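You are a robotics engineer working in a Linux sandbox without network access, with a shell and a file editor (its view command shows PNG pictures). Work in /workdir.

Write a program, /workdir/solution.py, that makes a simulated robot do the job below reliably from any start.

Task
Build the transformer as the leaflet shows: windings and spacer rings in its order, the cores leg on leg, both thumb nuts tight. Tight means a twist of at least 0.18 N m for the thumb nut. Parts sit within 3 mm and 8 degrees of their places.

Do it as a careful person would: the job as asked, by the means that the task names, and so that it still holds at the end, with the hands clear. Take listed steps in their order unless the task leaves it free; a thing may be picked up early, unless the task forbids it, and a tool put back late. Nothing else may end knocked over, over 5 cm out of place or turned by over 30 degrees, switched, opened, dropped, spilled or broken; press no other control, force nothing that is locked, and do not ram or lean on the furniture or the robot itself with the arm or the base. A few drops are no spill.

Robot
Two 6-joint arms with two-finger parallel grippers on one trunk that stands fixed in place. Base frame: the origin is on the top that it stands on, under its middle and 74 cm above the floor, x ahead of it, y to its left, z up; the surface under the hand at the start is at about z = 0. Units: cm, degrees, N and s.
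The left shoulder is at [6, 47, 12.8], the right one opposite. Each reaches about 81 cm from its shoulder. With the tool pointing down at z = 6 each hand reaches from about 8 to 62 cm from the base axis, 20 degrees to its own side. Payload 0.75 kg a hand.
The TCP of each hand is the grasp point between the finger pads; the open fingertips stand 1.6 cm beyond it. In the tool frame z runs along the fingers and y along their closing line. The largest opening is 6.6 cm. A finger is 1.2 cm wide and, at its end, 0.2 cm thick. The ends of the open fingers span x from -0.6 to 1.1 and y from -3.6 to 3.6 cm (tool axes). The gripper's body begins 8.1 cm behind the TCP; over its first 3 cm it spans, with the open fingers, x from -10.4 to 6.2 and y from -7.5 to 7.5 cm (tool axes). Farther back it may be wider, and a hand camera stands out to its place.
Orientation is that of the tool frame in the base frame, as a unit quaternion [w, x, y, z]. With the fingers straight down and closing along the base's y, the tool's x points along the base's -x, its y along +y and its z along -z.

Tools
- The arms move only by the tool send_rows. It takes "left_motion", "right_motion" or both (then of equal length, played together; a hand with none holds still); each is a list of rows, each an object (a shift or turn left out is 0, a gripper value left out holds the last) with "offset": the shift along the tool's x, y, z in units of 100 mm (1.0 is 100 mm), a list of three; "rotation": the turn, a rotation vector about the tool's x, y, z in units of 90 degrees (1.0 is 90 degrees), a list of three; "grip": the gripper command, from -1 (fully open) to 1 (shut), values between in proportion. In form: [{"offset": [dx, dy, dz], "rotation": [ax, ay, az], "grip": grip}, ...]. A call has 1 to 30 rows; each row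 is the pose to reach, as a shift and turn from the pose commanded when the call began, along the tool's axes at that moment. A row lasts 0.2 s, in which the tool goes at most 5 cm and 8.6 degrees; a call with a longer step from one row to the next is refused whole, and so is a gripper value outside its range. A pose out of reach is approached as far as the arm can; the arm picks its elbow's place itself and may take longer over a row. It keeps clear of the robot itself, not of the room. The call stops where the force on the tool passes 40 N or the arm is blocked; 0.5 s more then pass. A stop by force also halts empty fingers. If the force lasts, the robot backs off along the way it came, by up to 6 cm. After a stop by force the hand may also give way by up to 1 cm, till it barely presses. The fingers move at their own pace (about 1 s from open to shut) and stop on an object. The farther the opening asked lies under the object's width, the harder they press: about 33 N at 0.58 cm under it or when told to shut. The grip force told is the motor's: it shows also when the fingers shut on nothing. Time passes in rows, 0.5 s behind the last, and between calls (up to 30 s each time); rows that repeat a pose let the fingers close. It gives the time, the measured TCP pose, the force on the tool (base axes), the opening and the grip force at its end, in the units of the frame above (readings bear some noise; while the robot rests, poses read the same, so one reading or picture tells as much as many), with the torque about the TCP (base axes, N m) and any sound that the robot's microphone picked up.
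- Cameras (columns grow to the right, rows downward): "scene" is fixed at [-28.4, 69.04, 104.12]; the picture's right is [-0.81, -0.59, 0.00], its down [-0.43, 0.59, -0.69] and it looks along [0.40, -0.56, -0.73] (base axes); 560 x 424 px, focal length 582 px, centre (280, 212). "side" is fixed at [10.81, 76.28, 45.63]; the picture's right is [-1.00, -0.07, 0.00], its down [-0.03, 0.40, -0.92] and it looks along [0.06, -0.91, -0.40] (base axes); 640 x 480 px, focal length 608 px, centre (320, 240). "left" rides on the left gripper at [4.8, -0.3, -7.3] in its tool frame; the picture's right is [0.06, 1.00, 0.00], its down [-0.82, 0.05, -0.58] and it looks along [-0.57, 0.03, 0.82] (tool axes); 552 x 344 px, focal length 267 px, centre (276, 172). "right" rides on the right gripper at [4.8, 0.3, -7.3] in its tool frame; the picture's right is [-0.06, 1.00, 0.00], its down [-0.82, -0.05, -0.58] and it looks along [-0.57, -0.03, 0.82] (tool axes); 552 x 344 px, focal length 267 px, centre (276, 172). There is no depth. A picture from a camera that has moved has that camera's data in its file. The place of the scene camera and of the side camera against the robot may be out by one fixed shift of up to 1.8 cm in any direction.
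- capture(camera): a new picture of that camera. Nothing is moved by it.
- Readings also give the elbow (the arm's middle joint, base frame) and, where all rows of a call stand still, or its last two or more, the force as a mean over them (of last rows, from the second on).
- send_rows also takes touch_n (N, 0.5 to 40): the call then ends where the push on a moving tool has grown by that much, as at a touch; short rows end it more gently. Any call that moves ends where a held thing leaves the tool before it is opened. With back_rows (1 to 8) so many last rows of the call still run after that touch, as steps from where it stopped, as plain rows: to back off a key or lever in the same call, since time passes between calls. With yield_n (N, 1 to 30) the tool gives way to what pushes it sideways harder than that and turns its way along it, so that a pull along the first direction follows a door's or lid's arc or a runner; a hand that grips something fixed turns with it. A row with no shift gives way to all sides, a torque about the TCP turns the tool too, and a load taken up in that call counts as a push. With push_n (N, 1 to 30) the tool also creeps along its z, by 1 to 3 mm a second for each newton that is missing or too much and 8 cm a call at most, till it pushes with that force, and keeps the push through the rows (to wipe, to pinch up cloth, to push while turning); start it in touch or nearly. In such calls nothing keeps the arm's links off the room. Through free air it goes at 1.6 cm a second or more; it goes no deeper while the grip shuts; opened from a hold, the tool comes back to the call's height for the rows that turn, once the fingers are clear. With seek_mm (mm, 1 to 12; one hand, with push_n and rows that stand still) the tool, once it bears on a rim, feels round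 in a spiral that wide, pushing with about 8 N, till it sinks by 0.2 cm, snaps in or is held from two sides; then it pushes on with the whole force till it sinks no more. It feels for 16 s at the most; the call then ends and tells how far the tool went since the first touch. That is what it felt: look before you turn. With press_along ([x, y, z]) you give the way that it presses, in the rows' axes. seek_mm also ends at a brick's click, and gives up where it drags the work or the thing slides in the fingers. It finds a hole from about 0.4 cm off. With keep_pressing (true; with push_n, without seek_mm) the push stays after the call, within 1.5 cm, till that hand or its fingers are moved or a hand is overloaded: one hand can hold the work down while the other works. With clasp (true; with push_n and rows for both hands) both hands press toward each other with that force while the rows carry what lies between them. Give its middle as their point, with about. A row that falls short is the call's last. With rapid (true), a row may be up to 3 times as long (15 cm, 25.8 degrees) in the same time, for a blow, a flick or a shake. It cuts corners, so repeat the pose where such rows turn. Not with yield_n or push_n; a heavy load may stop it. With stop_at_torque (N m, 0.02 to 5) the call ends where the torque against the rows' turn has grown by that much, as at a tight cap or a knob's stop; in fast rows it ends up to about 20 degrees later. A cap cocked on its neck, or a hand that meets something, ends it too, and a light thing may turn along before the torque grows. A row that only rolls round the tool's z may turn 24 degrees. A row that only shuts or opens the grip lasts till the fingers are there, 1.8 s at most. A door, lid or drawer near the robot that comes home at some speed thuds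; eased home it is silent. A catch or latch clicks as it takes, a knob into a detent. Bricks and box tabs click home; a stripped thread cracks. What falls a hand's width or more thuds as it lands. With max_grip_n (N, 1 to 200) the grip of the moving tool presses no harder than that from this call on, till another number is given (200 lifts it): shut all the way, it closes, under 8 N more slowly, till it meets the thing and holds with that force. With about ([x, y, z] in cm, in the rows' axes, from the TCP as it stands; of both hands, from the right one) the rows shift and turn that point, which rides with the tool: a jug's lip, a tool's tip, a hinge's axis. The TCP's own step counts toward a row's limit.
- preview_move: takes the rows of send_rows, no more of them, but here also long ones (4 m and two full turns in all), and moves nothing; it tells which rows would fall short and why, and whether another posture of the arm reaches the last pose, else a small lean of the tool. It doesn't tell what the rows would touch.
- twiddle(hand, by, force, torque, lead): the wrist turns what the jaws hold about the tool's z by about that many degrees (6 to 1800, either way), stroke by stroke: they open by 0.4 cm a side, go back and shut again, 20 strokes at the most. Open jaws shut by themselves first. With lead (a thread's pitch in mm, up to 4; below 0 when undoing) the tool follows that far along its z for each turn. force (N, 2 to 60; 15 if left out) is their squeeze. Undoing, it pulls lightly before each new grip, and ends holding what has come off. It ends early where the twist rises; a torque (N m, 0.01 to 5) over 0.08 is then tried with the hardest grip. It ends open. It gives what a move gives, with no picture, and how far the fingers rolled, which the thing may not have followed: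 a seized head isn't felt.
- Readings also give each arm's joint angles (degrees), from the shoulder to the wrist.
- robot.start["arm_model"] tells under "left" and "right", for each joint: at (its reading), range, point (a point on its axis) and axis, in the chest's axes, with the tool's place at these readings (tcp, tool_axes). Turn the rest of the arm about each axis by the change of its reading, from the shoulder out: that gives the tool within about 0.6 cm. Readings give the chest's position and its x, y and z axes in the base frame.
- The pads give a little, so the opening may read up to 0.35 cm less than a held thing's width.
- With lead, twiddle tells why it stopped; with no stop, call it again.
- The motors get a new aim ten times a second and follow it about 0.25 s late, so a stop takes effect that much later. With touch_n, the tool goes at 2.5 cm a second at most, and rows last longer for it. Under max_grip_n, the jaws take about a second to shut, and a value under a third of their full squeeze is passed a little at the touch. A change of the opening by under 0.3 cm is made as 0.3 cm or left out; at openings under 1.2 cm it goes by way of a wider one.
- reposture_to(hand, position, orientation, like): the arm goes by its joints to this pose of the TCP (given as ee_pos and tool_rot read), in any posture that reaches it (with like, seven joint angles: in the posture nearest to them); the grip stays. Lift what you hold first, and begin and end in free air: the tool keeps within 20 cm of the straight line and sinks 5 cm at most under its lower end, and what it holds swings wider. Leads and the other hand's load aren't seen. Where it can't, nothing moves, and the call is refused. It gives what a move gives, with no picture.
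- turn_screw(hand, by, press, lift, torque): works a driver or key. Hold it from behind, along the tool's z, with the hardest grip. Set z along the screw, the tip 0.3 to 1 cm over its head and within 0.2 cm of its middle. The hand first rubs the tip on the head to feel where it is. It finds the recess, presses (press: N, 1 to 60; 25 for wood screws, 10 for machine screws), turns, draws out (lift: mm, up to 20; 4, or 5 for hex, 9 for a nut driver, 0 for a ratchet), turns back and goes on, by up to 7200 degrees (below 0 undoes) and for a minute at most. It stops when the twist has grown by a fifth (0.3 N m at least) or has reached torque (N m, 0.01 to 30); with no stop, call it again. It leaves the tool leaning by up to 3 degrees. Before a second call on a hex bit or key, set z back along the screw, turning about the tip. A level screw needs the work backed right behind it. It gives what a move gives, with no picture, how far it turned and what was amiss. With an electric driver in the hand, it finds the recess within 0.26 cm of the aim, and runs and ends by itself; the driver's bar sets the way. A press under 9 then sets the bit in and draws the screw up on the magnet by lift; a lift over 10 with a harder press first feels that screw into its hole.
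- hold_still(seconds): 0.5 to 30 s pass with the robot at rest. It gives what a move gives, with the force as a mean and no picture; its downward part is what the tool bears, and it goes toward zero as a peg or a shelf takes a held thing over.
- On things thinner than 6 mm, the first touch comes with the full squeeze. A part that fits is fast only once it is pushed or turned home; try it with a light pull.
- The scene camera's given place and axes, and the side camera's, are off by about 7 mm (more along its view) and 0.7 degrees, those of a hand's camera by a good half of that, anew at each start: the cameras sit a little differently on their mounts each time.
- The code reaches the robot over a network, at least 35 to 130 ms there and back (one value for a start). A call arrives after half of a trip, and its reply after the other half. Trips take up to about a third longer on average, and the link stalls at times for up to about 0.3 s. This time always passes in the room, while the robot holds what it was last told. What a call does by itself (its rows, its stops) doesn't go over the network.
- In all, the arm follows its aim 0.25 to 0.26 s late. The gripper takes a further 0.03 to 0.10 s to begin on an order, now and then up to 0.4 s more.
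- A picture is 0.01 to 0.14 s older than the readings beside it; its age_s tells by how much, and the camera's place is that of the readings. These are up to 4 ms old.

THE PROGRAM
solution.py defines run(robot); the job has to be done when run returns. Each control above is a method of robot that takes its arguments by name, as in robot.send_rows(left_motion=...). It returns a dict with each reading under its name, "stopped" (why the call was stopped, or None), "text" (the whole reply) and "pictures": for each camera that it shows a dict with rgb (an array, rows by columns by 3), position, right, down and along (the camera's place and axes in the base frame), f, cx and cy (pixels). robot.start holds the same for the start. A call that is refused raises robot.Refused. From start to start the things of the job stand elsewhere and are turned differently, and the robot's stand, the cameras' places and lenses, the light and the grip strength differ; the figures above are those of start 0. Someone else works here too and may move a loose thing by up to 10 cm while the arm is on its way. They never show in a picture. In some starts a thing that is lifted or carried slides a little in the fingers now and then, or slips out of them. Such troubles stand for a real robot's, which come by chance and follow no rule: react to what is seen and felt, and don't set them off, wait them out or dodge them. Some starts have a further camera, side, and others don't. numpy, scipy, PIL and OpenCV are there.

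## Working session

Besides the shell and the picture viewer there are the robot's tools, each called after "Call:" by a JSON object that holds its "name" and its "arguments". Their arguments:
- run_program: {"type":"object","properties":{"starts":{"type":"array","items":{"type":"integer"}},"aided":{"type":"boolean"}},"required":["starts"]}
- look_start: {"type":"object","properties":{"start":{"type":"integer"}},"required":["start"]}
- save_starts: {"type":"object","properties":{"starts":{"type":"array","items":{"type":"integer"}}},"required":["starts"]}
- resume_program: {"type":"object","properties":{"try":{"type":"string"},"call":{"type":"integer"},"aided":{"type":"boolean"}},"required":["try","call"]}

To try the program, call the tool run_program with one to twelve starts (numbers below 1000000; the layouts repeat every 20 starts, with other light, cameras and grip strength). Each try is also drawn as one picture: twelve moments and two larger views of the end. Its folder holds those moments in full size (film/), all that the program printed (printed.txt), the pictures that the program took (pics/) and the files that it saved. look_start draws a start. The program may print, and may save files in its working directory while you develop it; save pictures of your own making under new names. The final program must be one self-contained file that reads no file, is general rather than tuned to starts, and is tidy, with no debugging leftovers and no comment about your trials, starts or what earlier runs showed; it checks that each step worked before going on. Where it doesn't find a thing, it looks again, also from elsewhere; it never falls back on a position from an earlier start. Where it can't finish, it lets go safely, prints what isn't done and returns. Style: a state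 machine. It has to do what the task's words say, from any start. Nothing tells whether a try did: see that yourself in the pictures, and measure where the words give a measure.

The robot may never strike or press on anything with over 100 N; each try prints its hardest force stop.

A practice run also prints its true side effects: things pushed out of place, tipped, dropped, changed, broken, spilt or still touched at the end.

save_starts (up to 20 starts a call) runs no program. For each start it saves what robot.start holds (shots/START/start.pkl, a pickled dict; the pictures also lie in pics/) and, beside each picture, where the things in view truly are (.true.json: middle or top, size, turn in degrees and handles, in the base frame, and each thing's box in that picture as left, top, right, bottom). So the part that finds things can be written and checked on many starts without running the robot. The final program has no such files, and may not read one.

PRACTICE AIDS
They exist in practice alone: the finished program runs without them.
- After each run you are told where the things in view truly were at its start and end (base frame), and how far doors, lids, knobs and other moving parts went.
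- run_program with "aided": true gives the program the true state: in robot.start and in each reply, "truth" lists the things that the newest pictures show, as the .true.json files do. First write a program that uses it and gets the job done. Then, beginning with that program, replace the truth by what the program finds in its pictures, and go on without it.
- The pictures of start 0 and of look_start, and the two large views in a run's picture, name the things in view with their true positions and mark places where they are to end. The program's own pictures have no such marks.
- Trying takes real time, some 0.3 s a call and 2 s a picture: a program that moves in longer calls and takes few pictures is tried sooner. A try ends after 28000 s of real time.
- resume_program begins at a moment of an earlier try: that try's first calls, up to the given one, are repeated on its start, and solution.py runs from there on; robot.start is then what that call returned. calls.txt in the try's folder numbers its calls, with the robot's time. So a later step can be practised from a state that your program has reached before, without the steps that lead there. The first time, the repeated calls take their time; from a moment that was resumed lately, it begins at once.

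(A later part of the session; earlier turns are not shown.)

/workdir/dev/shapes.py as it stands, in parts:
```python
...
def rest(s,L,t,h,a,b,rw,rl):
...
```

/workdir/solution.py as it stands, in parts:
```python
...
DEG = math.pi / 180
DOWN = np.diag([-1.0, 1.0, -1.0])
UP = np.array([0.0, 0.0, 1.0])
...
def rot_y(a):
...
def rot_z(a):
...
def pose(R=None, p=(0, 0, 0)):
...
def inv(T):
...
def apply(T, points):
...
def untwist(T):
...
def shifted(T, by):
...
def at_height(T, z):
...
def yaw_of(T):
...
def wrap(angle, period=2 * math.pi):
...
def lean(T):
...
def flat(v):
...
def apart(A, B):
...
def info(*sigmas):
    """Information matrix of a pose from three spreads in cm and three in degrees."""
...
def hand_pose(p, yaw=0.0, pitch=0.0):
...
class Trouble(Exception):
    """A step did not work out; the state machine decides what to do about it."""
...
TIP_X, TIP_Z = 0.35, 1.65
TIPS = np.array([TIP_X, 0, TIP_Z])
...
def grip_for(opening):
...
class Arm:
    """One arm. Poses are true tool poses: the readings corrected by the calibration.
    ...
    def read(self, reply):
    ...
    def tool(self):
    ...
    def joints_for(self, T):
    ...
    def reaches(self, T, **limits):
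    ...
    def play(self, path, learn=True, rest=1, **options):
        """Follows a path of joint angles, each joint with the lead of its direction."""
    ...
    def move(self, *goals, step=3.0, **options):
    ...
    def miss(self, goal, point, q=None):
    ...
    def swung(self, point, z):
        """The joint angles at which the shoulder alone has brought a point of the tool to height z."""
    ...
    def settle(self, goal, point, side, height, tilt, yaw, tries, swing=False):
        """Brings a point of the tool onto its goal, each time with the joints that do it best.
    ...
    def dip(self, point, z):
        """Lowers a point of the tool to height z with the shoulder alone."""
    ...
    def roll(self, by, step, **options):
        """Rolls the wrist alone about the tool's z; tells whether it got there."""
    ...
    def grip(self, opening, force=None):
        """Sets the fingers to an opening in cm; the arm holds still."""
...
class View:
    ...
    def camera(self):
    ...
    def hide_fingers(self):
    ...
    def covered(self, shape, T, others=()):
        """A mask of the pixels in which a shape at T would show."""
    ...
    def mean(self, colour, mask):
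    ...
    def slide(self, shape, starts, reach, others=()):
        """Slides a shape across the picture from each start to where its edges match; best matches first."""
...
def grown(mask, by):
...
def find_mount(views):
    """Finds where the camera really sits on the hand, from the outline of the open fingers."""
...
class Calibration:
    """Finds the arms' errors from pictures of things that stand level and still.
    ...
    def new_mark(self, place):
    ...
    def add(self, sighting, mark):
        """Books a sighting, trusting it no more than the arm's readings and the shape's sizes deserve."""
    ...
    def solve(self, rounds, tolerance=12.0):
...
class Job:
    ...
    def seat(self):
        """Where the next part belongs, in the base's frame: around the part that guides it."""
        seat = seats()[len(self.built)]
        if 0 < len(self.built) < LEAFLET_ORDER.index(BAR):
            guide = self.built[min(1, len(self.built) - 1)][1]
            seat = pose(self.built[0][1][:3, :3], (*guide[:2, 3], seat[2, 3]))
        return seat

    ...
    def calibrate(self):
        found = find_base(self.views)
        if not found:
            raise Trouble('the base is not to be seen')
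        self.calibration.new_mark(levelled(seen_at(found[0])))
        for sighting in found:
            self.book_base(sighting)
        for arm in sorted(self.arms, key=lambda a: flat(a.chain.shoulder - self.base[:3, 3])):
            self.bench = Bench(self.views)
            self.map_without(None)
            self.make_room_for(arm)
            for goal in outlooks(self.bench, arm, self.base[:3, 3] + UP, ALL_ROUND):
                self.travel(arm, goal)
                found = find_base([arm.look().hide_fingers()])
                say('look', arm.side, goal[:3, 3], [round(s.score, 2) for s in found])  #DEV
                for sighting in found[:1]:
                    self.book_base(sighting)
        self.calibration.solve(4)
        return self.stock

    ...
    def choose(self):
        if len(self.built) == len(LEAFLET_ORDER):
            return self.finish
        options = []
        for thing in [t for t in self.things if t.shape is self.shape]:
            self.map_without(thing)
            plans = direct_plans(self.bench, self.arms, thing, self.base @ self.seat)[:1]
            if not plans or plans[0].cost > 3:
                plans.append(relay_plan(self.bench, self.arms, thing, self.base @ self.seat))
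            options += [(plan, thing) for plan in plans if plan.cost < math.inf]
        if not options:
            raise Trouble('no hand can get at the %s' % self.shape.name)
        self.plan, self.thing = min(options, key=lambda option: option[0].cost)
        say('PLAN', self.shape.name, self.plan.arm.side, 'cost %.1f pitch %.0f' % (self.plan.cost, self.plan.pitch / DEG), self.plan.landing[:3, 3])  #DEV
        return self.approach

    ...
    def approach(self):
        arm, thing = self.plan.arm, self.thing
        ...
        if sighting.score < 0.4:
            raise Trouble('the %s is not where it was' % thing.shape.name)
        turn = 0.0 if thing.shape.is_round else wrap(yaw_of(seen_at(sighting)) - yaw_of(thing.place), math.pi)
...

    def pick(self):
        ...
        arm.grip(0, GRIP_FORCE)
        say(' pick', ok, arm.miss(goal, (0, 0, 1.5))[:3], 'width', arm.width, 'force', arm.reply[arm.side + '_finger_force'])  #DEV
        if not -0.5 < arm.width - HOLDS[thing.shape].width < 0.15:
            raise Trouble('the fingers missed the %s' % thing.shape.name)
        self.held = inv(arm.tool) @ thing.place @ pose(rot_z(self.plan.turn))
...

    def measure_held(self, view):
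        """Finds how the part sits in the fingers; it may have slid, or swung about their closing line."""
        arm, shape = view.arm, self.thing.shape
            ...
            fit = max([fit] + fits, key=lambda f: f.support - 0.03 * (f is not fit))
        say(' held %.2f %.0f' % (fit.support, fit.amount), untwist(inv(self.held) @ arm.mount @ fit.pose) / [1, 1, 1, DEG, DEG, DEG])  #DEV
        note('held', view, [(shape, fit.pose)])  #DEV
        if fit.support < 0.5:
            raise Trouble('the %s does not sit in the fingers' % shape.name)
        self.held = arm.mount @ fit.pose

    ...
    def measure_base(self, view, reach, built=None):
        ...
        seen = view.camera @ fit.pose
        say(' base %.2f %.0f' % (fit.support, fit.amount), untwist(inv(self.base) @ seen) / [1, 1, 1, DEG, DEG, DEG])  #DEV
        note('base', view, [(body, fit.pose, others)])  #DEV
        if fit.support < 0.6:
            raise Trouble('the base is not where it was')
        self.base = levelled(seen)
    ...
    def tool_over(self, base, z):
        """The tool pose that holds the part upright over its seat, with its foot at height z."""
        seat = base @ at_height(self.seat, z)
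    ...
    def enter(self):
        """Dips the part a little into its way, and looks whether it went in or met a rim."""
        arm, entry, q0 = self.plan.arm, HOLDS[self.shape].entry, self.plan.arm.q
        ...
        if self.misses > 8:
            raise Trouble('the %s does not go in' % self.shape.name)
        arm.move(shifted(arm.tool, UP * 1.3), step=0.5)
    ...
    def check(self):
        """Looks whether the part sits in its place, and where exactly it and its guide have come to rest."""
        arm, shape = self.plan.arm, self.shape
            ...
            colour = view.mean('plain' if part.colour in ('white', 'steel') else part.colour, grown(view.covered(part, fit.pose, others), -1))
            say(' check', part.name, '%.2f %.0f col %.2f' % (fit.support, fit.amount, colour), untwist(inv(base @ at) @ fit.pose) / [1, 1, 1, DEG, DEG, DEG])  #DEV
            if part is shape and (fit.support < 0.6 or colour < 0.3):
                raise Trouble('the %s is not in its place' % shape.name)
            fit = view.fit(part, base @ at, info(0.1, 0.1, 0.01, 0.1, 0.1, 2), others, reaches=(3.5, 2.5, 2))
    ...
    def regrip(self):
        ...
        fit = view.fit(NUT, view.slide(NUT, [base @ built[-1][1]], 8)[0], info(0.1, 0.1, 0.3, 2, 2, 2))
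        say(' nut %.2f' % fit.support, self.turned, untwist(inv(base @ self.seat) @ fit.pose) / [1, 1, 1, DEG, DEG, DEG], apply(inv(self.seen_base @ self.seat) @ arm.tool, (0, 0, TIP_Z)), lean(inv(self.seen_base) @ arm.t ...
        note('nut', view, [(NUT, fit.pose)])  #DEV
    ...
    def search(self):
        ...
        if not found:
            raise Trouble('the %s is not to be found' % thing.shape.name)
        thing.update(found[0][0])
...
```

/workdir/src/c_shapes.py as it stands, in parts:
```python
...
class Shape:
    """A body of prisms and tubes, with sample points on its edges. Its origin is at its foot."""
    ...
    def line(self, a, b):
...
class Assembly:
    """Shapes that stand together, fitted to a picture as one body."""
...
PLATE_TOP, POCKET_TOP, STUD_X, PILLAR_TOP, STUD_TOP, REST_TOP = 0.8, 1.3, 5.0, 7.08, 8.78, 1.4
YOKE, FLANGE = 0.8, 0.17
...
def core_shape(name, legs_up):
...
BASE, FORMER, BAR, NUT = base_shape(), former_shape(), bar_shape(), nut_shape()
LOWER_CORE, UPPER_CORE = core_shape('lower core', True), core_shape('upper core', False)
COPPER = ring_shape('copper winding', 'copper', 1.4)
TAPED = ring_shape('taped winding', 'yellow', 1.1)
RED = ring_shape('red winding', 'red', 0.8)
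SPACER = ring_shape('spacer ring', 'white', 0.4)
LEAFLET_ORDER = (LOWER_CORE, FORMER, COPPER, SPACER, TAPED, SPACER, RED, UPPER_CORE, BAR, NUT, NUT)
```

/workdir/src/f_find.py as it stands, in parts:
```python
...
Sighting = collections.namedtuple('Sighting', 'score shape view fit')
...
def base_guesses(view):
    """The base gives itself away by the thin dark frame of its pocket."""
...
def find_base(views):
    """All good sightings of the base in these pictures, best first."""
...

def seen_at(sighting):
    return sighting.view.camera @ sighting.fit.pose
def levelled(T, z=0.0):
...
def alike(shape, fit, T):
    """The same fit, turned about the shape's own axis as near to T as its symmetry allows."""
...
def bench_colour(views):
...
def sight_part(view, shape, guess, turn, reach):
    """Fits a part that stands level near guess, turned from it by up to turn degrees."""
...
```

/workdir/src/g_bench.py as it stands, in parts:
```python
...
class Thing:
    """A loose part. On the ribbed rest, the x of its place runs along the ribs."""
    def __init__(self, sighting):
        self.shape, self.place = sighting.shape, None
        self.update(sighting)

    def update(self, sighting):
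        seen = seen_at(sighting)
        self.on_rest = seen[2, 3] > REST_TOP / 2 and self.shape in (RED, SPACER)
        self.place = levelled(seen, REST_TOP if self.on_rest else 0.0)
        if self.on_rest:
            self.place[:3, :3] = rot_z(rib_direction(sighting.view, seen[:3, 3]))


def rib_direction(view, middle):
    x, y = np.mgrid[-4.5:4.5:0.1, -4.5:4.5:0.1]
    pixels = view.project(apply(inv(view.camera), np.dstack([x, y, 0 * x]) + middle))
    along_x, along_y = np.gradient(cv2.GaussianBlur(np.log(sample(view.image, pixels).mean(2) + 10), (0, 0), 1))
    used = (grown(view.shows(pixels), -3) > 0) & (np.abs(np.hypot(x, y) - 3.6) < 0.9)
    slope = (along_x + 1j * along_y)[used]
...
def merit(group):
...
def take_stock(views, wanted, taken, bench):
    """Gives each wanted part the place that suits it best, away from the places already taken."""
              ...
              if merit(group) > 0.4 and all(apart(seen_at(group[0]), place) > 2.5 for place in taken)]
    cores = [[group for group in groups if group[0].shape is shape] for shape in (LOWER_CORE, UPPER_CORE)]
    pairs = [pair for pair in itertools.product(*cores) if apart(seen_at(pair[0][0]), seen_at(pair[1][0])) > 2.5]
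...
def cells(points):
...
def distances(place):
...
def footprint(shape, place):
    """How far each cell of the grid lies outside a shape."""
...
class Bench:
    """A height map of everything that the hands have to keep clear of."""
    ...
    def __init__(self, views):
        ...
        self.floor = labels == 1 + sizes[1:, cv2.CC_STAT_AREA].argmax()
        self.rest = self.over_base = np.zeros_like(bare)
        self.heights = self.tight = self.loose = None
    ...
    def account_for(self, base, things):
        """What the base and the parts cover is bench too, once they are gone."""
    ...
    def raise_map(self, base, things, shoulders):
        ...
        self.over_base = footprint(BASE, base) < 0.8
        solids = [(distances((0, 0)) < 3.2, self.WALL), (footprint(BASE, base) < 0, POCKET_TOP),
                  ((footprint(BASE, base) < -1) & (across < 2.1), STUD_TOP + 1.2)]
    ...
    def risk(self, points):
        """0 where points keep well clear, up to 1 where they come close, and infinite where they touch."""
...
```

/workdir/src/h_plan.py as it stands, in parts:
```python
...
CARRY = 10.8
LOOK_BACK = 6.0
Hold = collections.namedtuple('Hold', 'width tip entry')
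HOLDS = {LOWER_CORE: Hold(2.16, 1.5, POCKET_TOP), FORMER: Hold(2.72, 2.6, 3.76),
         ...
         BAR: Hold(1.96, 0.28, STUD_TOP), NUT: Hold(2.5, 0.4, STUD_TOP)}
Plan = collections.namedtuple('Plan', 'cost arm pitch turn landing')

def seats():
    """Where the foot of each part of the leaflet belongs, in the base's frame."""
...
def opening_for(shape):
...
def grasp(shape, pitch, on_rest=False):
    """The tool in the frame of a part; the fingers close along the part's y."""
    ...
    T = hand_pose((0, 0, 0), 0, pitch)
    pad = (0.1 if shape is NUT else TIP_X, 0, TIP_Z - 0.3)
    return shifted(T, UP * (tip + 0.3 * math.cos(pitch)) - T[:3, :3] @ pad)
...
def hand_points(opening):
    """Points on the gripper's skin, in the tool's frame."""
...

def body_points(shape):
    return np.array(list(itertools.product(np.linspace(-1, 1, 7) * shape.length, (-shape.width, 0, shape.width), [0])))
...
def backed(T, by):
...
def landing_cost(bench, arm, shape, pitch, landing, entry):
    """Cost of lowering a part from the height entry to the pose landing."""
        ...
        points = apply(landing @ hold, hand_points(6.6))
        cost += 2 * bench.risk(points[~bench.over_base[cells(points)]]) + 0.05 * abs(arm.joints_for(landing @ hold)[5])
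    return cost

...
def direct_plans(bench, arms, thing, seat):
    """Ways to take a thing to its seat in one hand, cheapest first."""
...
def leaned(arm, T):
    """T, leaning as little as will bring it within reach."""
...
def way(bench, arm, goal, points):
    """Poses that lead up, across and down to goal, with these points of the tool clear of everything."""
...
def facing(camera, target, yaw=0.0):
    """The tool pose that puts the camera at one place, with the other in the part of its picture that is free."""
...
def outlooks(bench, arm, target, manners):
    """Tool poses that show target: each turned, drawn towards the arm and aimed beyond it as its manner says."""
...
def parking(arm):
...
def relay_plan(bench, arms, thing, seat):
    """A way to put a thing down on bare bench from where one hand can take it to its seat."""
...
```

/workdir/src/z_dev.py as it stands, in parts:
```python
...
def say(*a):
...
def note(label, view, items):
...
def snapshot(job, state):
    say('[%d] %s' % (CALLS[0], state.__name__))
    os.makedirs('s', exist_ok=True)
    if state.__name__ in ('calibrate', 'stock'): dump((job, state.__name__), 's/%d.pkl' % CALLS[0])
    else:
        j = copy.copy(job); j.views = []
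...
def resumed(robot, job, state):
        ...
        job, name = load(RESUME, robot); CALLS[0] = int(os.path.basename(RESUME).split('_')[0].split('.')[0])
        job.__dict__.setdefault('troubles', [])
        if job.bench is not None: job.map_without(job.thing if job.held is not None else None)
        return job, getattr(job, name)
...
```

```bash
cd /workdir; python3 - <<'E'
s=open('src/h_plan.py').read()
a=s.index("Hold = collections"); b=s.index("Plan = collections")
s=s[:a]+'''# How wide a part is in the fingers, how far over its foot their tips take it and may come once
# it is seated, and how high its foot is over the bench where it first meets its guide.
Hold = collections.namedtuple('Hold', 'width tip lowest entry')
HOLDS = {LOWER_CORE: Hold(2.16, 1.5, 0.5, POCKET_TOP), FORMER: Hold(2.72, 2.6, FLANGE, 3.76),
         COPPER: Hold(4.2, 0.35, 0, 6.0), TAPED: Hold(4.2, 0.25, 0, 6.0), RED: Hold(4.2, 0.1, 0, 6.0),
         SPACER: Hold(4.2, -0.15, 0, 6.0), UPPER_CORE: Hold(2.19, 2.38, 2.1, 5.88),
         BAR: Hold(1.96, 0.25, 0, STUD_TOP), NUT: Hold(2.5, 0.35, 0, STUD_TOP),
         POCKET: Hold(3.04, 0.08, 0, STUD_TOP)}
'''+s[b:]
s=s.replace("pad = (0.1 if shape is NUT","pad = (0.0 if shape is NUT")
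s=s.replace('''def body_points(shape):''','''def tip_height(tool):
    """The height of the fingertips' lowest corner."""
    return apply(tool, [(-0.15, 0, TIP_Z), (0.85, 0, TIP_Z)])[:, 2].min()


def body_points(shape):''')
s=s.replace('''        cost += 2 * bench.risk(points[~bench.over_base[cells(points)]]) + 0.05 * abs(arm.joints_for(landing @ hold)[5])
''','''        wrist = points[hand_points(6.6)[:, 2] < -6.5]
        cost += 2 * bench.risk(points[~bench.over_base[cells(points)]]) + 0.05 * abs(arm.joints_for(landing @ hold)[5])
        cost += 3 * (bench.over_studs[cells(wrist)] & (wrist[:, 2] < STUD_TOP + 0.5)).any()
''')
s+='''

def reach_studs(arms, base, elbow):
    tops = [hand_pose(apply(base, (x, 0, STUD_TOP + 3.2))) for x in (-STUD_X, STUD_X)]
    return all(any(arm.reaches(T, elbow=elbow * DEG) for arm in arms) for T in tops)


def slide_plan(bench, arms, base, leeway):
    """A way to slide the base by its pocket, at most leeway far, till an upright hand reaches both studs."""
    options = []
    for length, angle in itertools.product(np.arange(leeway, 0.9, -0.8), np.arange(0, 360, 15) * DEG):
        moved = shifted(base, (length * math.cos(angle), length * math.sin(angle), 0))
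        swept = (footprint(BASE, moved) < 0.4) & ~bench.over_base
        if reach_studs(arms, moved, 22) and bench.floor[swept].all():
            cramped = sum(not reach_studs(arms, moved, elbow) for elbow in (27, 32, 37))
            options.append((cramped + 0.3 * length + 0.1 * np.count_nonzero(bench.heights[swept]), moved))
    if not options:
        return Plan(math.inf, None, 0, 0, None)
    moved = min(options, key=lambda option: option[0])[1]
    plans = [Plan((pitch / 17) ** 2 + sum(landing_cost(bench, arm, POCKET, pitch * DEG, T, STUD_TOP) for T in ends),
                  arm, pitch * DEG, turn, ends[1])
             for arm, pitch, turn in itertools.product(arms, (0, -10, 10, -20, 20), (0, math.pi))
             for ends in [[T @ pose(rot_z(turn), UP * PLATE_TOP) for T in (base, moved)]]]
    return min(plans, key=lambda plan: plan.cost)
'''
open('src/h_plan.py','w').write(s)

s=open('src/c_shapes.py').read()
s=s.replace("LEAFLET_ORDER = (","POCKET = Shape('pocket', (6.85, 3.04, POCKET_TOP - PLATE_TOP))\nLEAFLET_ORDER = (")
open('src/c_shapes.py','w').write(s)

s=open('src/g_bench.py').read()
s=s.replace("self.rest = self.over_base = np.zeros_like(bare)","self.rest = self.over_base = self.over_studs = np.zeros_like(bare)")
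s=s.replace("""        solids = [(distances((0, 0))""","""        self.over_studs = np.any([distances(apply(base, (x, 0, 0))) < 1.3 for x in (-STUD_X, STUD_X)], axis=0)
        solids = [(distances((0, 0))""")
s=s.replace('''    def update(self, sighting):
        seen = seen_at(sighting)
        self.on_rest = seen[2, 3] > REST_TOP / 2 and self.shape in (RED, SPACER)
        self.place = levelled(seen, REST_TOP if self.on_rest else 0.0)
        if self.on_rest:
            self.place[:3, :3] = rot_z(rib_direction(sighting.view, seen[:3, 3]))
''','''    def update(self, sighting):
        seen = seen_at(sighting)
        self.on_rest = seen[2, 3] > REST_TOP / 2 and self.shape in (RED, SPACER)
        self.place = along_sight(sighting.view, seen, REST_TOP if self.on_rest else 0.0)
        if self.on_rest:
            self.place[:3, :3] = rot_z(rib_direction(sighting.view, seen[:3, 3]))


def along_sight(view, T, z):
    """The level pose at height z that lies on the line of sight to T."""
    ray = T[:3, 3] - view.camera[:3, 3]
    return levelled(shifted(T, ray * (z - T[2, 3]) / ray[2]), z)
''')
open('src/g_bench.py','w').write(s)

s=open('src/f_find.py').read()
s=s.replace('''def seen_at(sighting):''','''def sight_assembly(view, body, guesses, reach, others):
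    """Fits the base and what is built on it, sliding it by up to reach pixels from the best guess."""
    starts = view.slide(body, [inv(view.camera) @ T for T in guesses], reach, others)[:3]
    if reach > 30:
        starts = view.slide(body, [T @ pose(rot_z(turn * DEG)) for T in starts for turn in (0, -5, 5)], 15, others)[:3]
    fits = [view.fit(body, T, info(0.5, 0.5, 0.3, 0.4, 0.4, 3), others, (5, 3, 2.5, 2)) for T in starts]
    fit = max(fits, key=lambda f: f.support)
    return Sighting(fit.support * min(1.0, fit.amount / 50), body, view, fit)


def seen_at(sighting):''')
open('src/f_find.py','w').write(s)
E
cat > src/i_job.py <<'E'


# ---------------------------------------------------------------- the job

GRIP_FORCE, HARDEST = 24, 200
SURVEY = ((30, 52), (28, 44), (26, 36), (24, 28), (22, 20), (21, 12), (20, 4))
LANES = ((15, -24), (22, -16), (8, -30))
ALL_ROUND = ((-130, 8, 0), (-65, -4, 0), (0, 16, 0), (65, -4, 0), (130, 8, 0))
SWEEP = ((0, 4, 0), (0, 8, -9), (0, 0, 9))
LEEWAY = 4.0
TIGHT, AMPLE, ROLL_FRICTION = 0.18, 0.27, 0.03


class Job:
    """The state machine. Each state does one step, checks it and returns the state that comes next.

    A state that finds its step undone raises Trouble; recover then takes over.
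    """

    def __init__(self, robot):
        self.arms = [Arm(robot, 'left'), Arm(robot, 'right')]
        self.calibration = Calibration(self.arms)
        self.lanes = itertools.cycle(LANES)
        self.views, self.things, self.built, self.slack = [], [], [], []
        self.bench = self.base = self.seen_base = self.thing = self.plan = self.held = None
        self.base_lost = self.released = self.snug = False
        self.leeway, self.troubles, self.tries, self.gap = LEEWAY, 0, 0, 0.0

    # ------------------------------------------------------------ what all states share

    @property
    def arm(self):
        return self.plan.arm

    @property
    def shape(self):
        return LEAFLET_ORDER[len(self.built)]

    @property
    def foot(self):
        return self.held[:3, 3]

    @property
    def holding(self):
        return self.held is not None and self.arm.width > HOLDS[self.thing.shape].width - 0.6

    @property
    def seat(self):
        """Where the next part belongs, in the base's frame: around the part that guides it."""
        seat = seats()[len(self.built)]
        if 0 < len(self.built) < LEAFLET_ORDER.index(BAR):
            guide = self.built[min(1, len(self.built) - 1)][1]
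            seat = pose(self.built[0][1][:3, :3], (*guide[:2, 3], seat[2, 3]))
        return seat

    def map_without(self, thing):
        self.bench.raise_map(self.base, [t for t in self.things if t is not thing], [a.chain.shoulder for a in self.arms])

    def travel(self, arm, goal):
        """Takes a hand to goal by a clear way, after the other one has made room."""
        for other in self.arms:
            if other is not arm and apart(other.tool, parking(other)) > 3:
                other.move(*way(self.bench, other, parking(other), hand_points(6.6)), step=3.5)
        points = hand_points(round(arm.width))
        if self.held is not None:
            points = np.vstack([points, apply(self.held, body_points(self.thing.shape))])
        near = apart(arm.tool, goal) < 2 and min(arm.tool[2, 3], goal[2, 3]) > 12
        corners = [goal] if near else way(self.bench, arm, goal, points)
        arm.move(*[T for corner in corners for T in (corner, corner)], step=3.5)

    def rise(self, z=12.5):
        """Lifts the hand straight out of whatever it stands in."""
        arm = self.arm
        if arm.tool[2, 3] < z - 0.5:
            heights = sorted({min(arm.tool[2, 3] + 2, z), z})
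            arm.move(*[leaned(arm, at_height(arm.tool, height)) for height in heights], step=1.2)

    def look(self):
        return self.arm.look().hide_fingers()

    def measure_held(self, view):
        """Finds how the part sits in the fingers; it may have slid, or swung about their closing line."""
        mount, shape = self.arm.mount, self.thing.shape
        fit = view.fit(shape, inv(mount) @ self.held, info(0.2, 0.05, 0.15, 0.8, 2, 2))
        if fit.support < 0.9:
            starts = [inv(mount) @ pose(p=TIPS) @ pose(rot_y(a * DEG)) @ pose(p=-TIPS) @ self.held
                      for a in (0, -8, 8, -16, 16, -25, 25)]
            fits = [view.fit(shape, T, info(0.3, 0.1, 0.3, 2, 5, 3)) for T in view.slide(shape, starts, 16)[:4]]
            fit = max([fit] + fits, key=lambda f: f.support - 0.05 * (f is not fit))
        say(' held %.2f %.0f' % (fit.support, fit.amount), untwist(inv(self.held) @ mount @ fit.pose) / [1, 1, 1, DEG, DEG, DEG])  #DEV
        note('held', view, [(shape, fit.pose)])  #DEV
        if fit.support < 0.55:
            raise Trouble('the %s does not sit in the fingers' % shape.name)
        self.held = mount @ fit.pose
        swing = lean(grasp(shape, self.plan.pitch) @ self.held)
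        if swing > (5 if shape is NUT else 14) * DEG:
            raise Trouble('the %s hangs askew in the fingers' % shape.name)

    def sight_base(self, view, guesses, reach, more=()):
        body = Assembly([(BASE, np.eye(4)), *self.built, *more])
        others = [] if self.held is None else [(self.thing.shape, inv(view.arm.mount) @ self.held)]
        sighting = sight_assembly(view, body, guesses, reach, others)
        say(' base %.2f %.0f' % (sighting.fit.support, sighting.fit.amount), untwist(inv(self.base) @ seen_at(sighting)) / [1, 1, 1, DEG, DEG, DEG])  #DEV
        note('base', view, [(body, sighting.fit.pose, others)])  #DEV
        return sighting

    def measure_base(self, view, reach, more=()):
        """Finds the base's pose as this arm sees it."""
        sighting = self.sight_base(view, [shifted(self.base, UP * z) for z in (0, -0.3, 0.3)], reach, more)
        if sighting.score < 0.64:
            self.base_lost = True
            raise Trouble('the base is not where it was')
        self.seen_base = seen_at(sighting)
        self.base = levelled(self.seen_base)

    # ------------------------------------------------------------ looking round

    def overview(self):
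        """Each hand in turn takes pictures along a lane high over the bench."""
        for arm in self.arms:
            arm.move(at_height(arm.tool, max(arm.tool[2, 3], 20)), parking(arm), step=4)
        found = []
        for arm, y in zip(self.arms, next(self.lanes)):
            if arm.width < 6.3:
                arm.grip(6.6)
            views = []
            for x, target in SURVEY:
                arm.move(facing(np.array([x, y, 36.0]), (target, y, 0)), step=4)
                views.append(arm.look())
            arm.move(parking(arm), step=4)
            if arm.bench_colour is None:
                arm.finger_mount = find_mount(views)
                arm.bench_colour = bench_colour([view.hide_fingers() for view in views])
            found += [view.hide_fingers() for view in views]
        return found

    def survey(self):
        self.views += self.overview()
        found = find_base(self.views)
        if not found:
            raise Trouble('the base is not to be seen')
        self.calibration = Calibration(self.arms)
        self.calibration.new_mark(levelled(seen_at(found[0])))
        for sighting in found:
            self.book_base(sighting)
        return self.calibrate

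    def book_base(self, sighting):
        self.calibration.add(sighting, 0)
        self.calibration.solve(3, 1e4)
        self.base = self.calibration.marks[0]

    def calibrate(self):
        """Each hand looks at the base from all round, which gives away the arm's errors."""
        for arm in sorted(self.arms, key=lambda a: flat(a.chain.shoulder - self.base[:3, 3])):
            self.bench = Bench(self.views)
            self.map_without(None)
            for goal in outlooks(self.bench, arm, self.base[:3, 3] + UP, ALL_ROUND):
                self.travel(arm, goal)
                found = find_base([arm.look().hide_fingers()])
                say('look', arm.side, goal[:3, 3], [round(s.score, 2) for s in found])  #DEV
                for sighting in found[:1]:
                    self.book_base(sighting)
        self.calibration.solve(4)
        return self.stock

    def stock(self):
        self.bench = Bench(self.views)
        for group in take_stock(self.views, LEAFLET_ORDER, [self.base], self.bench):
            thing = Thing(group[0])
            mark = self.calibration.new_mark(thing.place)
            for sighting in group:
                if sighting.score > 0.75:
                    self.calibration.add(sighting, mark)
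            self.things.append(thing)
        self.calibration.solve(4)
        self.base = self.calibration.marks[0]
        for thing, place in zip(self.things, self.calibration.marks[1:]):
            thing.place = pose(thing.place[:3, :3], place[:3, 3])
        self.bench = Bench(self.views)
        self.bench.account_for(self.base, self.things)
        say('errors', [a.errors / np.r_[[DEG] * 10, 1, DEG, DEG] for a in self.arms], 'base', self.base[:2, 3], yaw_of(self.base) / DEG)  #DEV
        say([(t.shape.name, t.place[:3, 3].round(1).tolist()) for t in self.things])  #DEV
        return self.choose

    # ------------------------------------------------------------ picking

    def best_plan(self, thing, seat):
        self.map_without(thing)
        plans = direct_plans(self.bench, self.arms, thing, seat)[:1]
        if not plans or plans[0].cost > 3:
            plans.append(relay_plan(self.bench, self.arms, thing, seat))
        return min(plans, key=lambda plan: plan.cost)

    def pair_nuts(self, nuts):
        """Takes the base's other end for its first if the nuts come more easily that way round."""
        costs = np.zeros((2, 2))
        for (i, nut), (j, seat) in itertools.product(enumerate(nuts), enumerate(seats()[-2:])):
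            self.map_without(nut)
            costs[i, j] = min([6] + [plan.cost for plan in direct_plans(self.bench, self.arms, nut, self.base @ seat)])
        return nuts[:1] if costs[0, 0] + costs[1, 1] <= costs[1, 0] + costs[0, 1] else nuts[1:]

    def choose(self):
        """Decides which thing comes next, which hand takes it and how."""
        if len(self.built) == len(LEAFLET_ORDER):
            return self.finish
        if self.base_lost:
            return self.seek_base
        if not self.built and self.leeway > 1 and not reach_studs(self.arms, self.base, 30):
            return self.slide_base
        things = [thing for thing in self.things if thing.shape is self.shape]
        if not things:
            self.thing = None
            return self.search_all
        if self.shape is NUT and len(things) == 2 and not self.troubles:
            things = self.pair_nuts(things)
        plan, self.thing = min([(self.best_plan(thing, self.base @ self.seat), thing) for thing in things],
                               key=lambda option: option[0].cost)
        if plan.cost == math.inf:
            self.things.remove(self.thing)
            raise Trouble('no hand can get at the %s' % self.shape.name)
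        self.plan, self.released, self.tries = plan, False, 0
        say('PLAN', self.shape.name, plan.arm.side, 'cost %.1f pitch %.0f' % (plan.cost, plan.pitch / DEG), plan.landing[:3, 3])  #DEV
        return self.approach

    def slide_base(self):
        """Draws the base a little nearer, so that an upright hand can work on both its studs."""
        self.map_without(None)
        plan, leeway, self.leeway = slide_plan(self.bench, self.arms, self.base, self.leeway), self.leeway, 0
        if plan.cost == math.inf:
            return self.choose
        self.plan, arm, before = plan, plan.arm, self.base
        hold = pose(rot_z(plan.turn), UP * PLATE_TOP) @ grasp(POCKET, plan.pitch)
        self.travel(arm, leaned(arm, shifted(self.base @ hold, UP * (CARRY - PLATE_TOP))))
        self.measure_base(self.look(), 25)
        goal = self.seen_base @ hold
        arm.move(shifted(goal, UP * 6), shifted(goal, UP * 0.5), step=1.0, grip=grip_for(opening_for(POCKET)))
        arm.settle(goal, TIPS, side=0.1, height=0.08, tilt=1.0, yaw=1.0, tries=6)
        arm.grip(0, GRIP_FORCE)
        start = arm.tool
        if abs(arm.width - HOLDS[POCKET].width) < 0.4:
            arm.move(shifted(start, (plan.landing[:3, 3] - before[:3, 3]) * (1, 1, 0)), step=0.4, learn=False)
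        self.base = levelled(arm.tool @ inv(start) @ self.base)
        say(' slid', arm.width, self.base[:3, 3] - before[:3, 3])  #DEV
        arm.grip(opening_for(POCKET))
        self.rise()
        self.measure_base(self.look(), 25)
        self.leeway = leeway - apart(self.base, before) - 0.5
        self.bench.account_for(self.base, [])
        return self.choose

    def grasp_pose(self):
        thing, plan = self.thing, self.plan
        return thing.place @ pose(rot_z(plan.turn)) @ grasp(thing.shape, plan.pitch, thing.on_rest)

    def approach(self):
        """Goes to the part and takes a close look at where and how it lies."""
        thing, shape = self.thing, self.thing.shape
        self.map_without(None)
        self.travel(self.arm, backed(self.grasp_pose(), LOOK_BACK))
        if self.arm.width < 6.3:
            self.arm.grip(6.6)
        view = self.look()
        guesses = [(shape, thing.place)]
        if shape in (RED, SPACER):
            guesses.append((shape, along_sight(view, thing.place, REST_TOP - thing.place[2, 3])))
        if shape in CORES:
            guesses.append((CORES[shape is LOWER_CORE], thing.place))
        sightings = [sight_part(view, guess, place, 8 if shape is BAR else 25, 1.5) for guess, place in guesses]
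        sighting = max(sightings, key=lambda s: s.score + 0.1 * (s is sightings[0]))
        say(' close', [round(s.score, 2) for s in sightings], untwist(inv(thing.place) @ seen_at(sighting)) / [1, 1, 1, DEG, DEG, DEG])  #DEV
        note('close', view, [(sighting.shape, sighting.fit.pose)])  #DEV
        if sighting.score < 0.45:
            raise Trouble('the %s is not where it was' % shape.name)
        if sighting is not sightings[0]:
            for other in self.things:
                if other.shape is sighting.shape and shape in CORES:
                    other.shape = shape
            thing.update(sighting)
            self.troubles += 1
            return self.choose
        seen = along_sight(view, seen_at(sighting), thing.place[2, 3])
        turn = 0.0 if shape.is_round else wrap(yaw_of(seen) - yaw_of(thing.place), math.pi)
        thing.place = pose(rot_z(turn) @ thing.place[:3, :3], seen[:3, 3])
        return self.pick

    def pick(self):
        arm, thing, goal = self.arm, self.thing, self.grasp_pose()
        arm.move(backed(goal, 4), backed(goal, 0.4), step=1.0, grip=grip_for(opening_for(thing.shape)))
        arm.settle(goal, TIPS, side=0.08, height=0.08, tilt=1.0, yaw=0.8, tries=6)
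        arm.grip(0, GRIP_FORCE)
        say(' pick', arm.miss(goal, TIPS)[:3], 'width', arm.width, 'force', arm.reply[arm.side + '_finger_force'], arm.push)  #DEV
        if not -0.5 < arm.width - HOLDS[thing.shape].width < 0.15:
            raise Trouble('the fingers missed the %s' % thing.shape.name)
        self.held = inv(arm.tool) @ thing.place @ pose(rot_z(self.plan.turn))
        self.held[1, 3] = 0.0
        self.map_without(thing)
        arm.move(leaned(arm, shifted(arm.tool, UP * 4)), step=1.0)
        self.measure_held(self.look())
        return self.carry if self.plan.landing[2, 3] > 0 else self.put_down

    def put_down(self):
        """Sets the part down where the plan says, to be taken anew."""
        arm, thing, landing = self.arm, self.thing, self.plan.landing
        on_rest = landing[2, 3] > 0
        goal = landing @ inv(self.held)
        if not arm.reaches(goal, elbow=16 * DEG):
            goal = shifted(landing @ grasp(thing.shape, self.plan.pitch, on_rest), UP * 0.3)
        goal = shifted(goal, UP * max(0.08, 0.1 - tip_height(goal)))
        self.travel(arm, leaned(arm, shifted(goal, UP * 2)))
        arm.move(shifted(goal, UP * 0.2), step=0.5)
        arm.dip(TIPS, apply(goal, TIPS)[2])
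        thing.place = pose(thing.place[:3, :3] if on_rest else landing[:3, :3], (*(arm.tool @ self.held)[:2, 3], landing[2, 3]))
        thing.on_rest, self.held = on_rest, None
        arm.grip(opening_for(thing.shape))
        arm.move(leaned(arm, backed(arm.tool, LOOK_BACK)), step=1.5)
        return self.choose

    # ------------------------------------------------------------ placing

    def tool_over(self, z):
        """The tool pose that holds the part upright over its seat, with its foot at height z."""
        seat = self.seen_base @ at_height(self.seat, z)
        turn = yaw_of(inv(seat) @ self.plan.landing)
        turn = turn if self.shape.is_round else turn - wrap(turn, math.pi)
        return seat @ pose(rot_z(turn)) @ inv(pose(DOWN, self.foot) if self.shape is NUT else self.held)

    def measure_both(self):
        """The held part against the mouth of its way in, from one picture."""
        view = self.look()
        self.measure_held(view)
        self.measure_base(view, 8)
        off = inv(self.seen_base @ at_height(self.seat, HOLDS[self.shape].entry)) @ self.arm.tool @ self.held
        say(' both', off[:3, 3], '%.1f' % (lean(off) / DEG))  #DEV
        return off

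    def carry(self):
        arm, self.seen_base = self.arm, self.base
        self.travel(arm, leaned(arm, self.tool_over(CARRY)))
        view = self.look()
        self.measure_held(view)
        self.measure_base(view, 25)
        heights = [z for z in (CARRY - 0.8, HOLDS[self.shape].entry + 1.8) if z < CARRY - 0.5]
        arm.move(*[leaned(arm, self.tool_over(z)) for z in sorted(heights, reverse=True)], step=1.2)
        return self.aim

    def aim(self):
        """Hovers over the way in and lines the part up, so that a swing of the shoulder will take it in."""
        arm, entry = self.arm, HOLDS[self.shape].entry
        q, level = arm.joints_for(self.tool_over(entry)), apply(self.tool_over(entry), self.foot)[2]
        if not arm.play([arm.swung(q, self.foot, level + rise) for rise in (1.5, 1.5, 1.1, 0.8, 0.6)]):
            raise Trouble('the %s met something over the base' % self.shape.name)
        self.measure_both()
        around = 2.4 * self.tries
        goal = shifted(self.tool_over(entry), 0.035 * math.sqrt(self.tries) * np.array([math.cos(around), math.sin(around), 0]))
        ok = arm.settle(goal, self.foot, side=0.035, height=0.1, tilt=1.0, yaw=0.4 if self.shape is BAR else 1.0, tries=10, swing=True)
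        say(' settled', ok, arm.miss(goal, self.foot, arm.swung(arm.q, self.foot, level)) / [1, 1, 1, DEG, DEG, DEG], 'hover %.2f' % -arm.miss(goal, self.foot)[2])  #DEV
        return self.enter

    def enter(self):
        """Dips the part a little into its way, and looks whether it went in or met a rim."""
        arm = self.arm
        arm.dip(self.foot, apply(self.tool_over(HOLDS[self.shape].entry), self.foot)[2] - (0.22 if self.shape is NUT else 0.32))
        say(' dipped', arm.push)  #DEV
        off = self.measure_both()
        if self.shape is NUT and off[2, 3] < -0.06 and flat(off[:3, 3]) < 0.13:
            return self.start_nut
        if self.shape is not NUT and off[2, 3] < -0.17 and lean(off) < 5 * DEG:
            return self.lower
        return self.draw_back

    def draw_back(self):
        self.tries += 1
        if self.tries > 6:
            raise Trouble('the %s does not go in' % self.shape.name)
        self.arm.play([self.arm.swung(self.arm.q, self.foot, HOLDS[self.shape].entry + rise) for rise in (0.4, 0.9, 1.5)], learn=False)
        return self.aim

    def lower(self):
        """Lowers the part till just over its seat, and lets go."""
        arm = self.arm
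        goal = self.tool_over(self.seat[2, 3] + 0.1 + max(0.0, HOLDS[self.shape].lowest - tip_height(inv(self.held))))
        if arm.miss(goal, self.foot)[2] < -0.6:
            arm.move(shifted(goal, UP * 0.15), step=0.4, learn=False)
        if -0.7 < arm.miss(goal, self.foot)[2] < -0.15:
            arm.dip(self.foot, apply(goal, self.foot)[2])
        say(' lowered', arm.miss(goal, self.foot) / [1, 1, 1, DEG, DEG, DEG], arm.push)  #DEV
        self.held, self.released = None, True
        arm.grip(opening_for(self.shape))
        return self.check

    def check(self):
        """Looks whether the part sits in its place, and where exactly it and its guide have come to rest."""
        arm, shape = self.arm, self.shape
        self.rise()
        over = self.base @ pose(rot_z(yaw_of(inv(self.base) @ arm.tool) if shape is NUT else yaw_of(inv(self.base) @ self.plan.landing)), self.seat[:3, 3])
        self.travel(arm, leaned(arm, at_height(over @ hand_pose((1, 0, 0)), max(12.5, self.seat[2, 3] + 6))))
        view = self.look()
        self.measure_base(view, 10, [(shape, self.seat)])
        base, built = inv(view.camera) @ self.seen_base, self.built + [(shape, self.seat)]
        for k in [len(built) - 1] + [1] * (2 < len(built) <= LEAFLET_ORDER.index(UPPER_CORE)):
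            part, at = built[k]
            others = [(BASE, base)] + [(other, base @ T) for j, (other, T) in enumerate(built) if j != k]
            fit = view.fit(part, base @ at, info(0.1, 0.1, 0.1, 1, 1, 2), others, reaches=(4, 2.5, 2))
            off = inv(base @ at) @ fit.pose
            colour = view.mean('plain' if part in (SPACER, BAR) else part.colour, grown(view.covered(part, fit.pose, others), -1))
            say(' check', part.name, '%.2f %.0f col %.2f' % (fit.support, fit.amount, colour), untwist(off) / [1, 1, 1, DEG, DEG, DEG])  #DEV
            if part is shape and (fit.support < 0.62 or colour < 0.4 or abs(off[2, 3]) > 0.27 or lean(off) > 4 * DEG):
                raise Trouble('the %s is not in its place' % shape.name)
            fit = view.fit(part, base @ at, info(0.1, 0.1, 0.01, 0.1, 0.1, 2), others, reaches=(3.5, 2.5, 2))
            built[k] = (part, levelled(inv(base) @ fit.pose, at[2, 3]))
        self.built, self.troubles, self.released = built, 0, False
        self.things.remove(self.thing)
        return self.choose

    # ------------------------------------------------------------ the thumb nuts

    def free_roll(self, sense):
        """How far the wrist can roll, clockwise for a sense of 1, before its range ends or the hand nears something."""
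        arm, points, by = self.arm, hand_points(4)[hand_points(4)[:, 2] < -2], 0.0
        allowed = min(1.0, self.bench.risk(apply(arm.tool, points)))
        while (sense * -arm.chain.sign * arm.q[5] + by + 5 * DEG < 165 * DEG
               and self.bench.risk(apply(arm.tool @ pose(rot_z(sense * (by + 5 * DEG))), points)) <= allowed):
            by += 5 * DEG
        return sense * by

    def start_nut(self):
        """Gives the nut its first turn in the grip that brought it, and looks whether it stayed on the stud."""
        self.arm.roll(min(self.free_roll(1), 150 * DEG), 8, stop_at_torque=0.15)
        off = self.measure_both()
        if off[2, 3] > -0.06 or flat(off[:3, 3]) > 0.13:
            return self.draw_back
        self.held, self.released, self.snug, self.tries = None, True, False, 0
        self.gap = HOLDS[NUT].entry + off[2, 3] - self.seat[2, 3]
        return self.regrip

    def regrip(self):
        """Lets go, rolls back, sees how far the nut has yet to go and sets the wrist's axis on the stud."""
        arm = self.arm
        arm.grip(HOLDS[NUT].width + 1.4)
        arm.roll(max(self.free_roll(-1), -60 * DEG) if self.snug else self.free_roll(-1), 22)
        view, expected = self.look(), shifted(self.seat, UP * self.gap)
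        self.measure_base(view, 15, [(NUT, expected)])
        base = inv(view.camera) @ self.seen_base
        fit = view.fit(NUT, view.slide(NUT, [base @ expected], 8)[0], info(0.1, 0.1, 0.3, 2, 2, 2))
        off = inv(base @ self.seat) @ fit.pose
        say(' nut %.2f' % fit.support, untwist(off) / [1, 1, 1, DEG, DEG, DEG], apply(inv(self.seen_base @ self.seat) @ arm.tool, (0, 0, TIP_Z)), '%.1f' % (lean(inv(self.seen_base) @ arm.tool) / DEG))  #DEV
        note('nut', view, [(NUT, fit.pose)])  #DEV
        if fit.support < 0.7 or flat(off[:3, 3]) > 0.3:
            raise Trouble('the thumb nut is not on its stud')
        self.gap, self.tries = max(0.0, off[2, 3]), self.tries + 1
        if self.tries > 40:
            raise Trouble('the thumb nut does not run down its stud')
        goal = self.seen_base @ self.seat @ hand_pose((0, 0, 0.33 + TIP_Z), yaw_of(inv(self.seen_base) @ arm.tool))
        arm.settle(goal, (0, 0, TIP_Z), side=0.08, height=0.12, tilt=1.0, yaw=5, tries=6)
        return self.tighten if self.snug else self.turn

    def turn(self):
        """One stroke, slow near the end of the thread, and stopped where the nut comes home."""
        arm = self.arm
        arm.grip(0, GRIP_FORCE)
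        if abs(arm.width - HOLDS[NUT].width) > 0.3:
            raise Trouble('the fingers missed the thumb nut')
        q0 = arm.q[5]  #DEV
        self.snug = not arm.roll(self.free_roll(1), 20 if self.gap > 0.19 else 7, stop_at_torque=0.13) or arm.twist > 0.12
        say(' turned %.0f' % (abs(arm.q[5] - q0) / DEG), self.snug, '%.2f' % arm.twist, arm.width)  #DEV
        return self.regrip

    def tighten(self):
        """Creeps on with the hardest grip till the twist is ample or the fingers begin to slip."""
        arm, twists = self.arm, [0.0, 0.0]
        arm.grip(0, HARDEST)
        while min(twists[-2:]) < AMPLE and sum(t > TIGHT for t in twists) < 7 and len(twists) < 24:
            arm.roll((1.5 if twists[-1] > 0.1 else 3) * DEG, 2)
            twists.append(arm.twist)
        reached = float(np.mean(sorted(twists)[-3:])) - ROLL_FRICTION
        say(' tight %.2f' % reached, np.array(twists[2:]), arm.reply[arm.side + '_finger_force'], arm.width)  #DEV
        if reached < TIGHT + 0.02 and self.tries < 30:
            self.snug, self.tries = reached > 0.1, self.tries + 5
            return self.regrip
        if reached < TIGHT:
            self.slack.append(reached)
        arm.grip(opening_for(NUT))
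        return self.check

    # ------------------------------------------------------------ when a step fails

    def recover(self):
        """Gets the hand clear. A part still in the fingers goes back to where it came from."""
        if not self.things and not self.built:
            return self.survey
        if self.plan is None:
            return self.choose
        arm, thing = self.arm, self.thing
        if self.holding:
            if apart(arm.tool, self.base) < 9:
                self.rise(arm.tool[2, 3] + CARRY - (arm.tool @ self.held)[2, 3])
            self.plan = self.plan._replace(landing=thing.place @ pose(rot_z(self.plan.turn)))
            return self.put_down
        if self.held is not None:
            self.released = apart(arm.tool, self.base @ self.seat) < 3
            thing.place, thing.on_rest, self.held = levelled(arm.tool), False, None
            arm.grip(opening_for(thing.shape))
            if self.released:
                return self.check
        arm.grip(max(arm.width, opening_for(self.shape)))
        self.rise()
        if self.base_lost:
            return self.seek_base
        return self.search if thing in self.things else self.choose

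    def sweep(self, target):
        """Pictures of a place and its surroundings, from the arm that is nearer."""
        arm = min(self.arms, key=lambda a: flat(a.chain.shoulder - target))
        for goal in outlooks(self.bench, arm, target, SWEEP):
            self.travel(arm, goal)
            if arm.width < 6.3:
                arm.grip(6.6)
            yield arm.look().hide_fingers()

    def seek_base(self):
        for views in (self.sweep(self.base[:3, 3]), None):
            for view in views or self.overview():
                guesses = [guess for _, guess in base_guesses(view)[:2]]
                guesses += [self.base @ pose(rot_z(turn * DEG)) for turn in range(-75, 91, 15)]
                sighting = self.sight_base(view, guesses, 100, [(self.shape, self.seat)] * self.released)
                if sighting.score > 0.8 and sighting.fit.amount > 120:
                    seen = view.camera @ alike(BASE, sighting.fit, inv(view.camera) @ self.base).pose
                    self.base, self.base_lost = levelled(seen), False
                    self.bench.account_for(self.base, [])
                    self.map_without(None)
                    return self.check if self.released else self.choose
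        raise Trouble('the base is not to be found')

    def take_up(self, views):
        """Books the next part where these pictures show it; tells whether they do."""
        others = [thing for thing in self.things if thing is not self.thing]
        found = take_stock(views, [self.shape], [self.base] + [thing.place for thing in others], self.bench)
        if found:
            self.things, self.released = others + [Thing(found[0][0])], False
            self.bench.account_for(self.base, self.things)
            say(' found', self.things[-1].place[:3, 3], merit(found[0]))  #DEV
        for view in views: note('search', view, [(self.shape, found[0][0].fit.pose)] if found and found[0][0].view is view else [])  #DEV
        return bool(found)

    def search(self):
        target = (self.base if self.released else self.thing.place)[:3, 3]
        return self.choose if self.take_up(list(self.sweep(target))) else self.search_all

    def search_all(self):
        if not self.take_up(self.overview()):
            self.troubles += 2
            raise Trouble('the %s is not to be found' % self.shape.name)
        return self.choose

    # ------------------------------------------------------------ the end

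    def finish(self):
        """Lets go of whatever is held, takes the hands clear and tells what is not done."""
        if self.plan is not None:
            self.held = None
            self.arm.grip(max(self.arm.width, 4.8))
            self.rise()
        for arm in self.arms:
            arm.move(leaned(arm, at_height(arm.tool, max(arm.tool[2, 3], 16))), parking(arm))
        return None

    def report(self):
        missing = [shape.name for shape in LEAFLET_ORDER[len(self.built):]]
        if missing:
            print('Not in place:', ', '.join(missing))
        for twist_reached in self.slack:
            print('Not tight: a thumb nut took only %.2f N m' % twist_reached)
        if not missing and not self.slack:
            print('The transformer is built.')


PATIENCE = 8


def run(robot):
    job = Job(robot)  #FINAL
    state = job.survey  #FINAL
    job, state = resumed(robot, None, None)  #DEV
    while state:
        snapshot(job, state)  #DEV
        try:
            state = state()
        except (Trouble, robot.Refused) as trouble:
            say('TROUBLE', trouble)  #DEV
            job.troubles += 1
            if state == job.finish:
                break
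            if job.troubles > PATIENCE + 2 or job.troubles > PATIENCE and not job.holding:
                print('Giving up:', trouble)
                state = job.finish
            else:
                state = job.recover
    job.report()
E
python3 - <<'E'
s=open('/workdir/src/c_shapes.py').read()
s=s.replace("LOWER_CORE, UPPER_CORE = core_shape(","CORES = LOWER_CORE, UPPER_CORE = core_shape(")
open('/workdir/src/c_shapes.py','w').write(s)
s=open('/workdir/src/g_bench.py').read()
s=s.replace("""        self.shape, self.place = sighting.shape, None
        self.update(sighting)
""","""        self.shape = self.place = self.on_rest = None
        self.update(sighting)
""").replace("""        seen = seen_at(sighting)
        self.on_rest =""","""        self.shape, seen = sighting.shape, seen_at(sighting)
        self.on_rest =""").replace("for shape in (LOWER_CORE, UPPER_CORE)]","for shape in CORES]")
open('/workdir/src/g_bench.py','w').write(s)
s=open('/workdir/src/z_dev.py').read()
s=s.replace("    os.makedirs('s', exist_ok=True)\n","    os.makedirs('s', exist_ok=True)\n    if state.__name__ not in ('calibrate', 'stock', 'choose', 'recover', 'search', 'approach'): return\n")
s=s.replace("job.__dict__.setdefault('troubles', [])\n        ","")
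open('/workdir/src/z_dev.py','w').write(s)
s=open('/workdir/src/i_job.py').read()
s=s.replace("        self.lanes = itertools.cycle(LANES)\n","")
s=s.replace("zip(self.arms, next(self.lanes))","zip(self.arms, LANES[self.overviews % len(LANES)])").replace("""            found += [view.hide_fingers() for view in views]
        return found""","""            found += [view.hide_fingers() for view in views]
        self.overviews += 1
        return found""").replace("self.leeway, self.troubles, self.tries, self.gap = LEEWAY, 0, 0, 0.0","self.overviews = self.troubles = self.tries = 0\n        self.leeway, self.gap = LEEWAY, 0.0")
s=s.replace('"""Takes the base\'s other end for its first if the nuts come more easily that way round."""','"""Of two nuts, the one for the first stud, such that both come to their studs most easily."""')
open('/workdir/src/i_job.py','w').write(s)
E
python3 build.py; python3 -m pyflakes solution.py 2>&1 | head
```

```text
2047 lines
python3.13: No module named pyflakes
```

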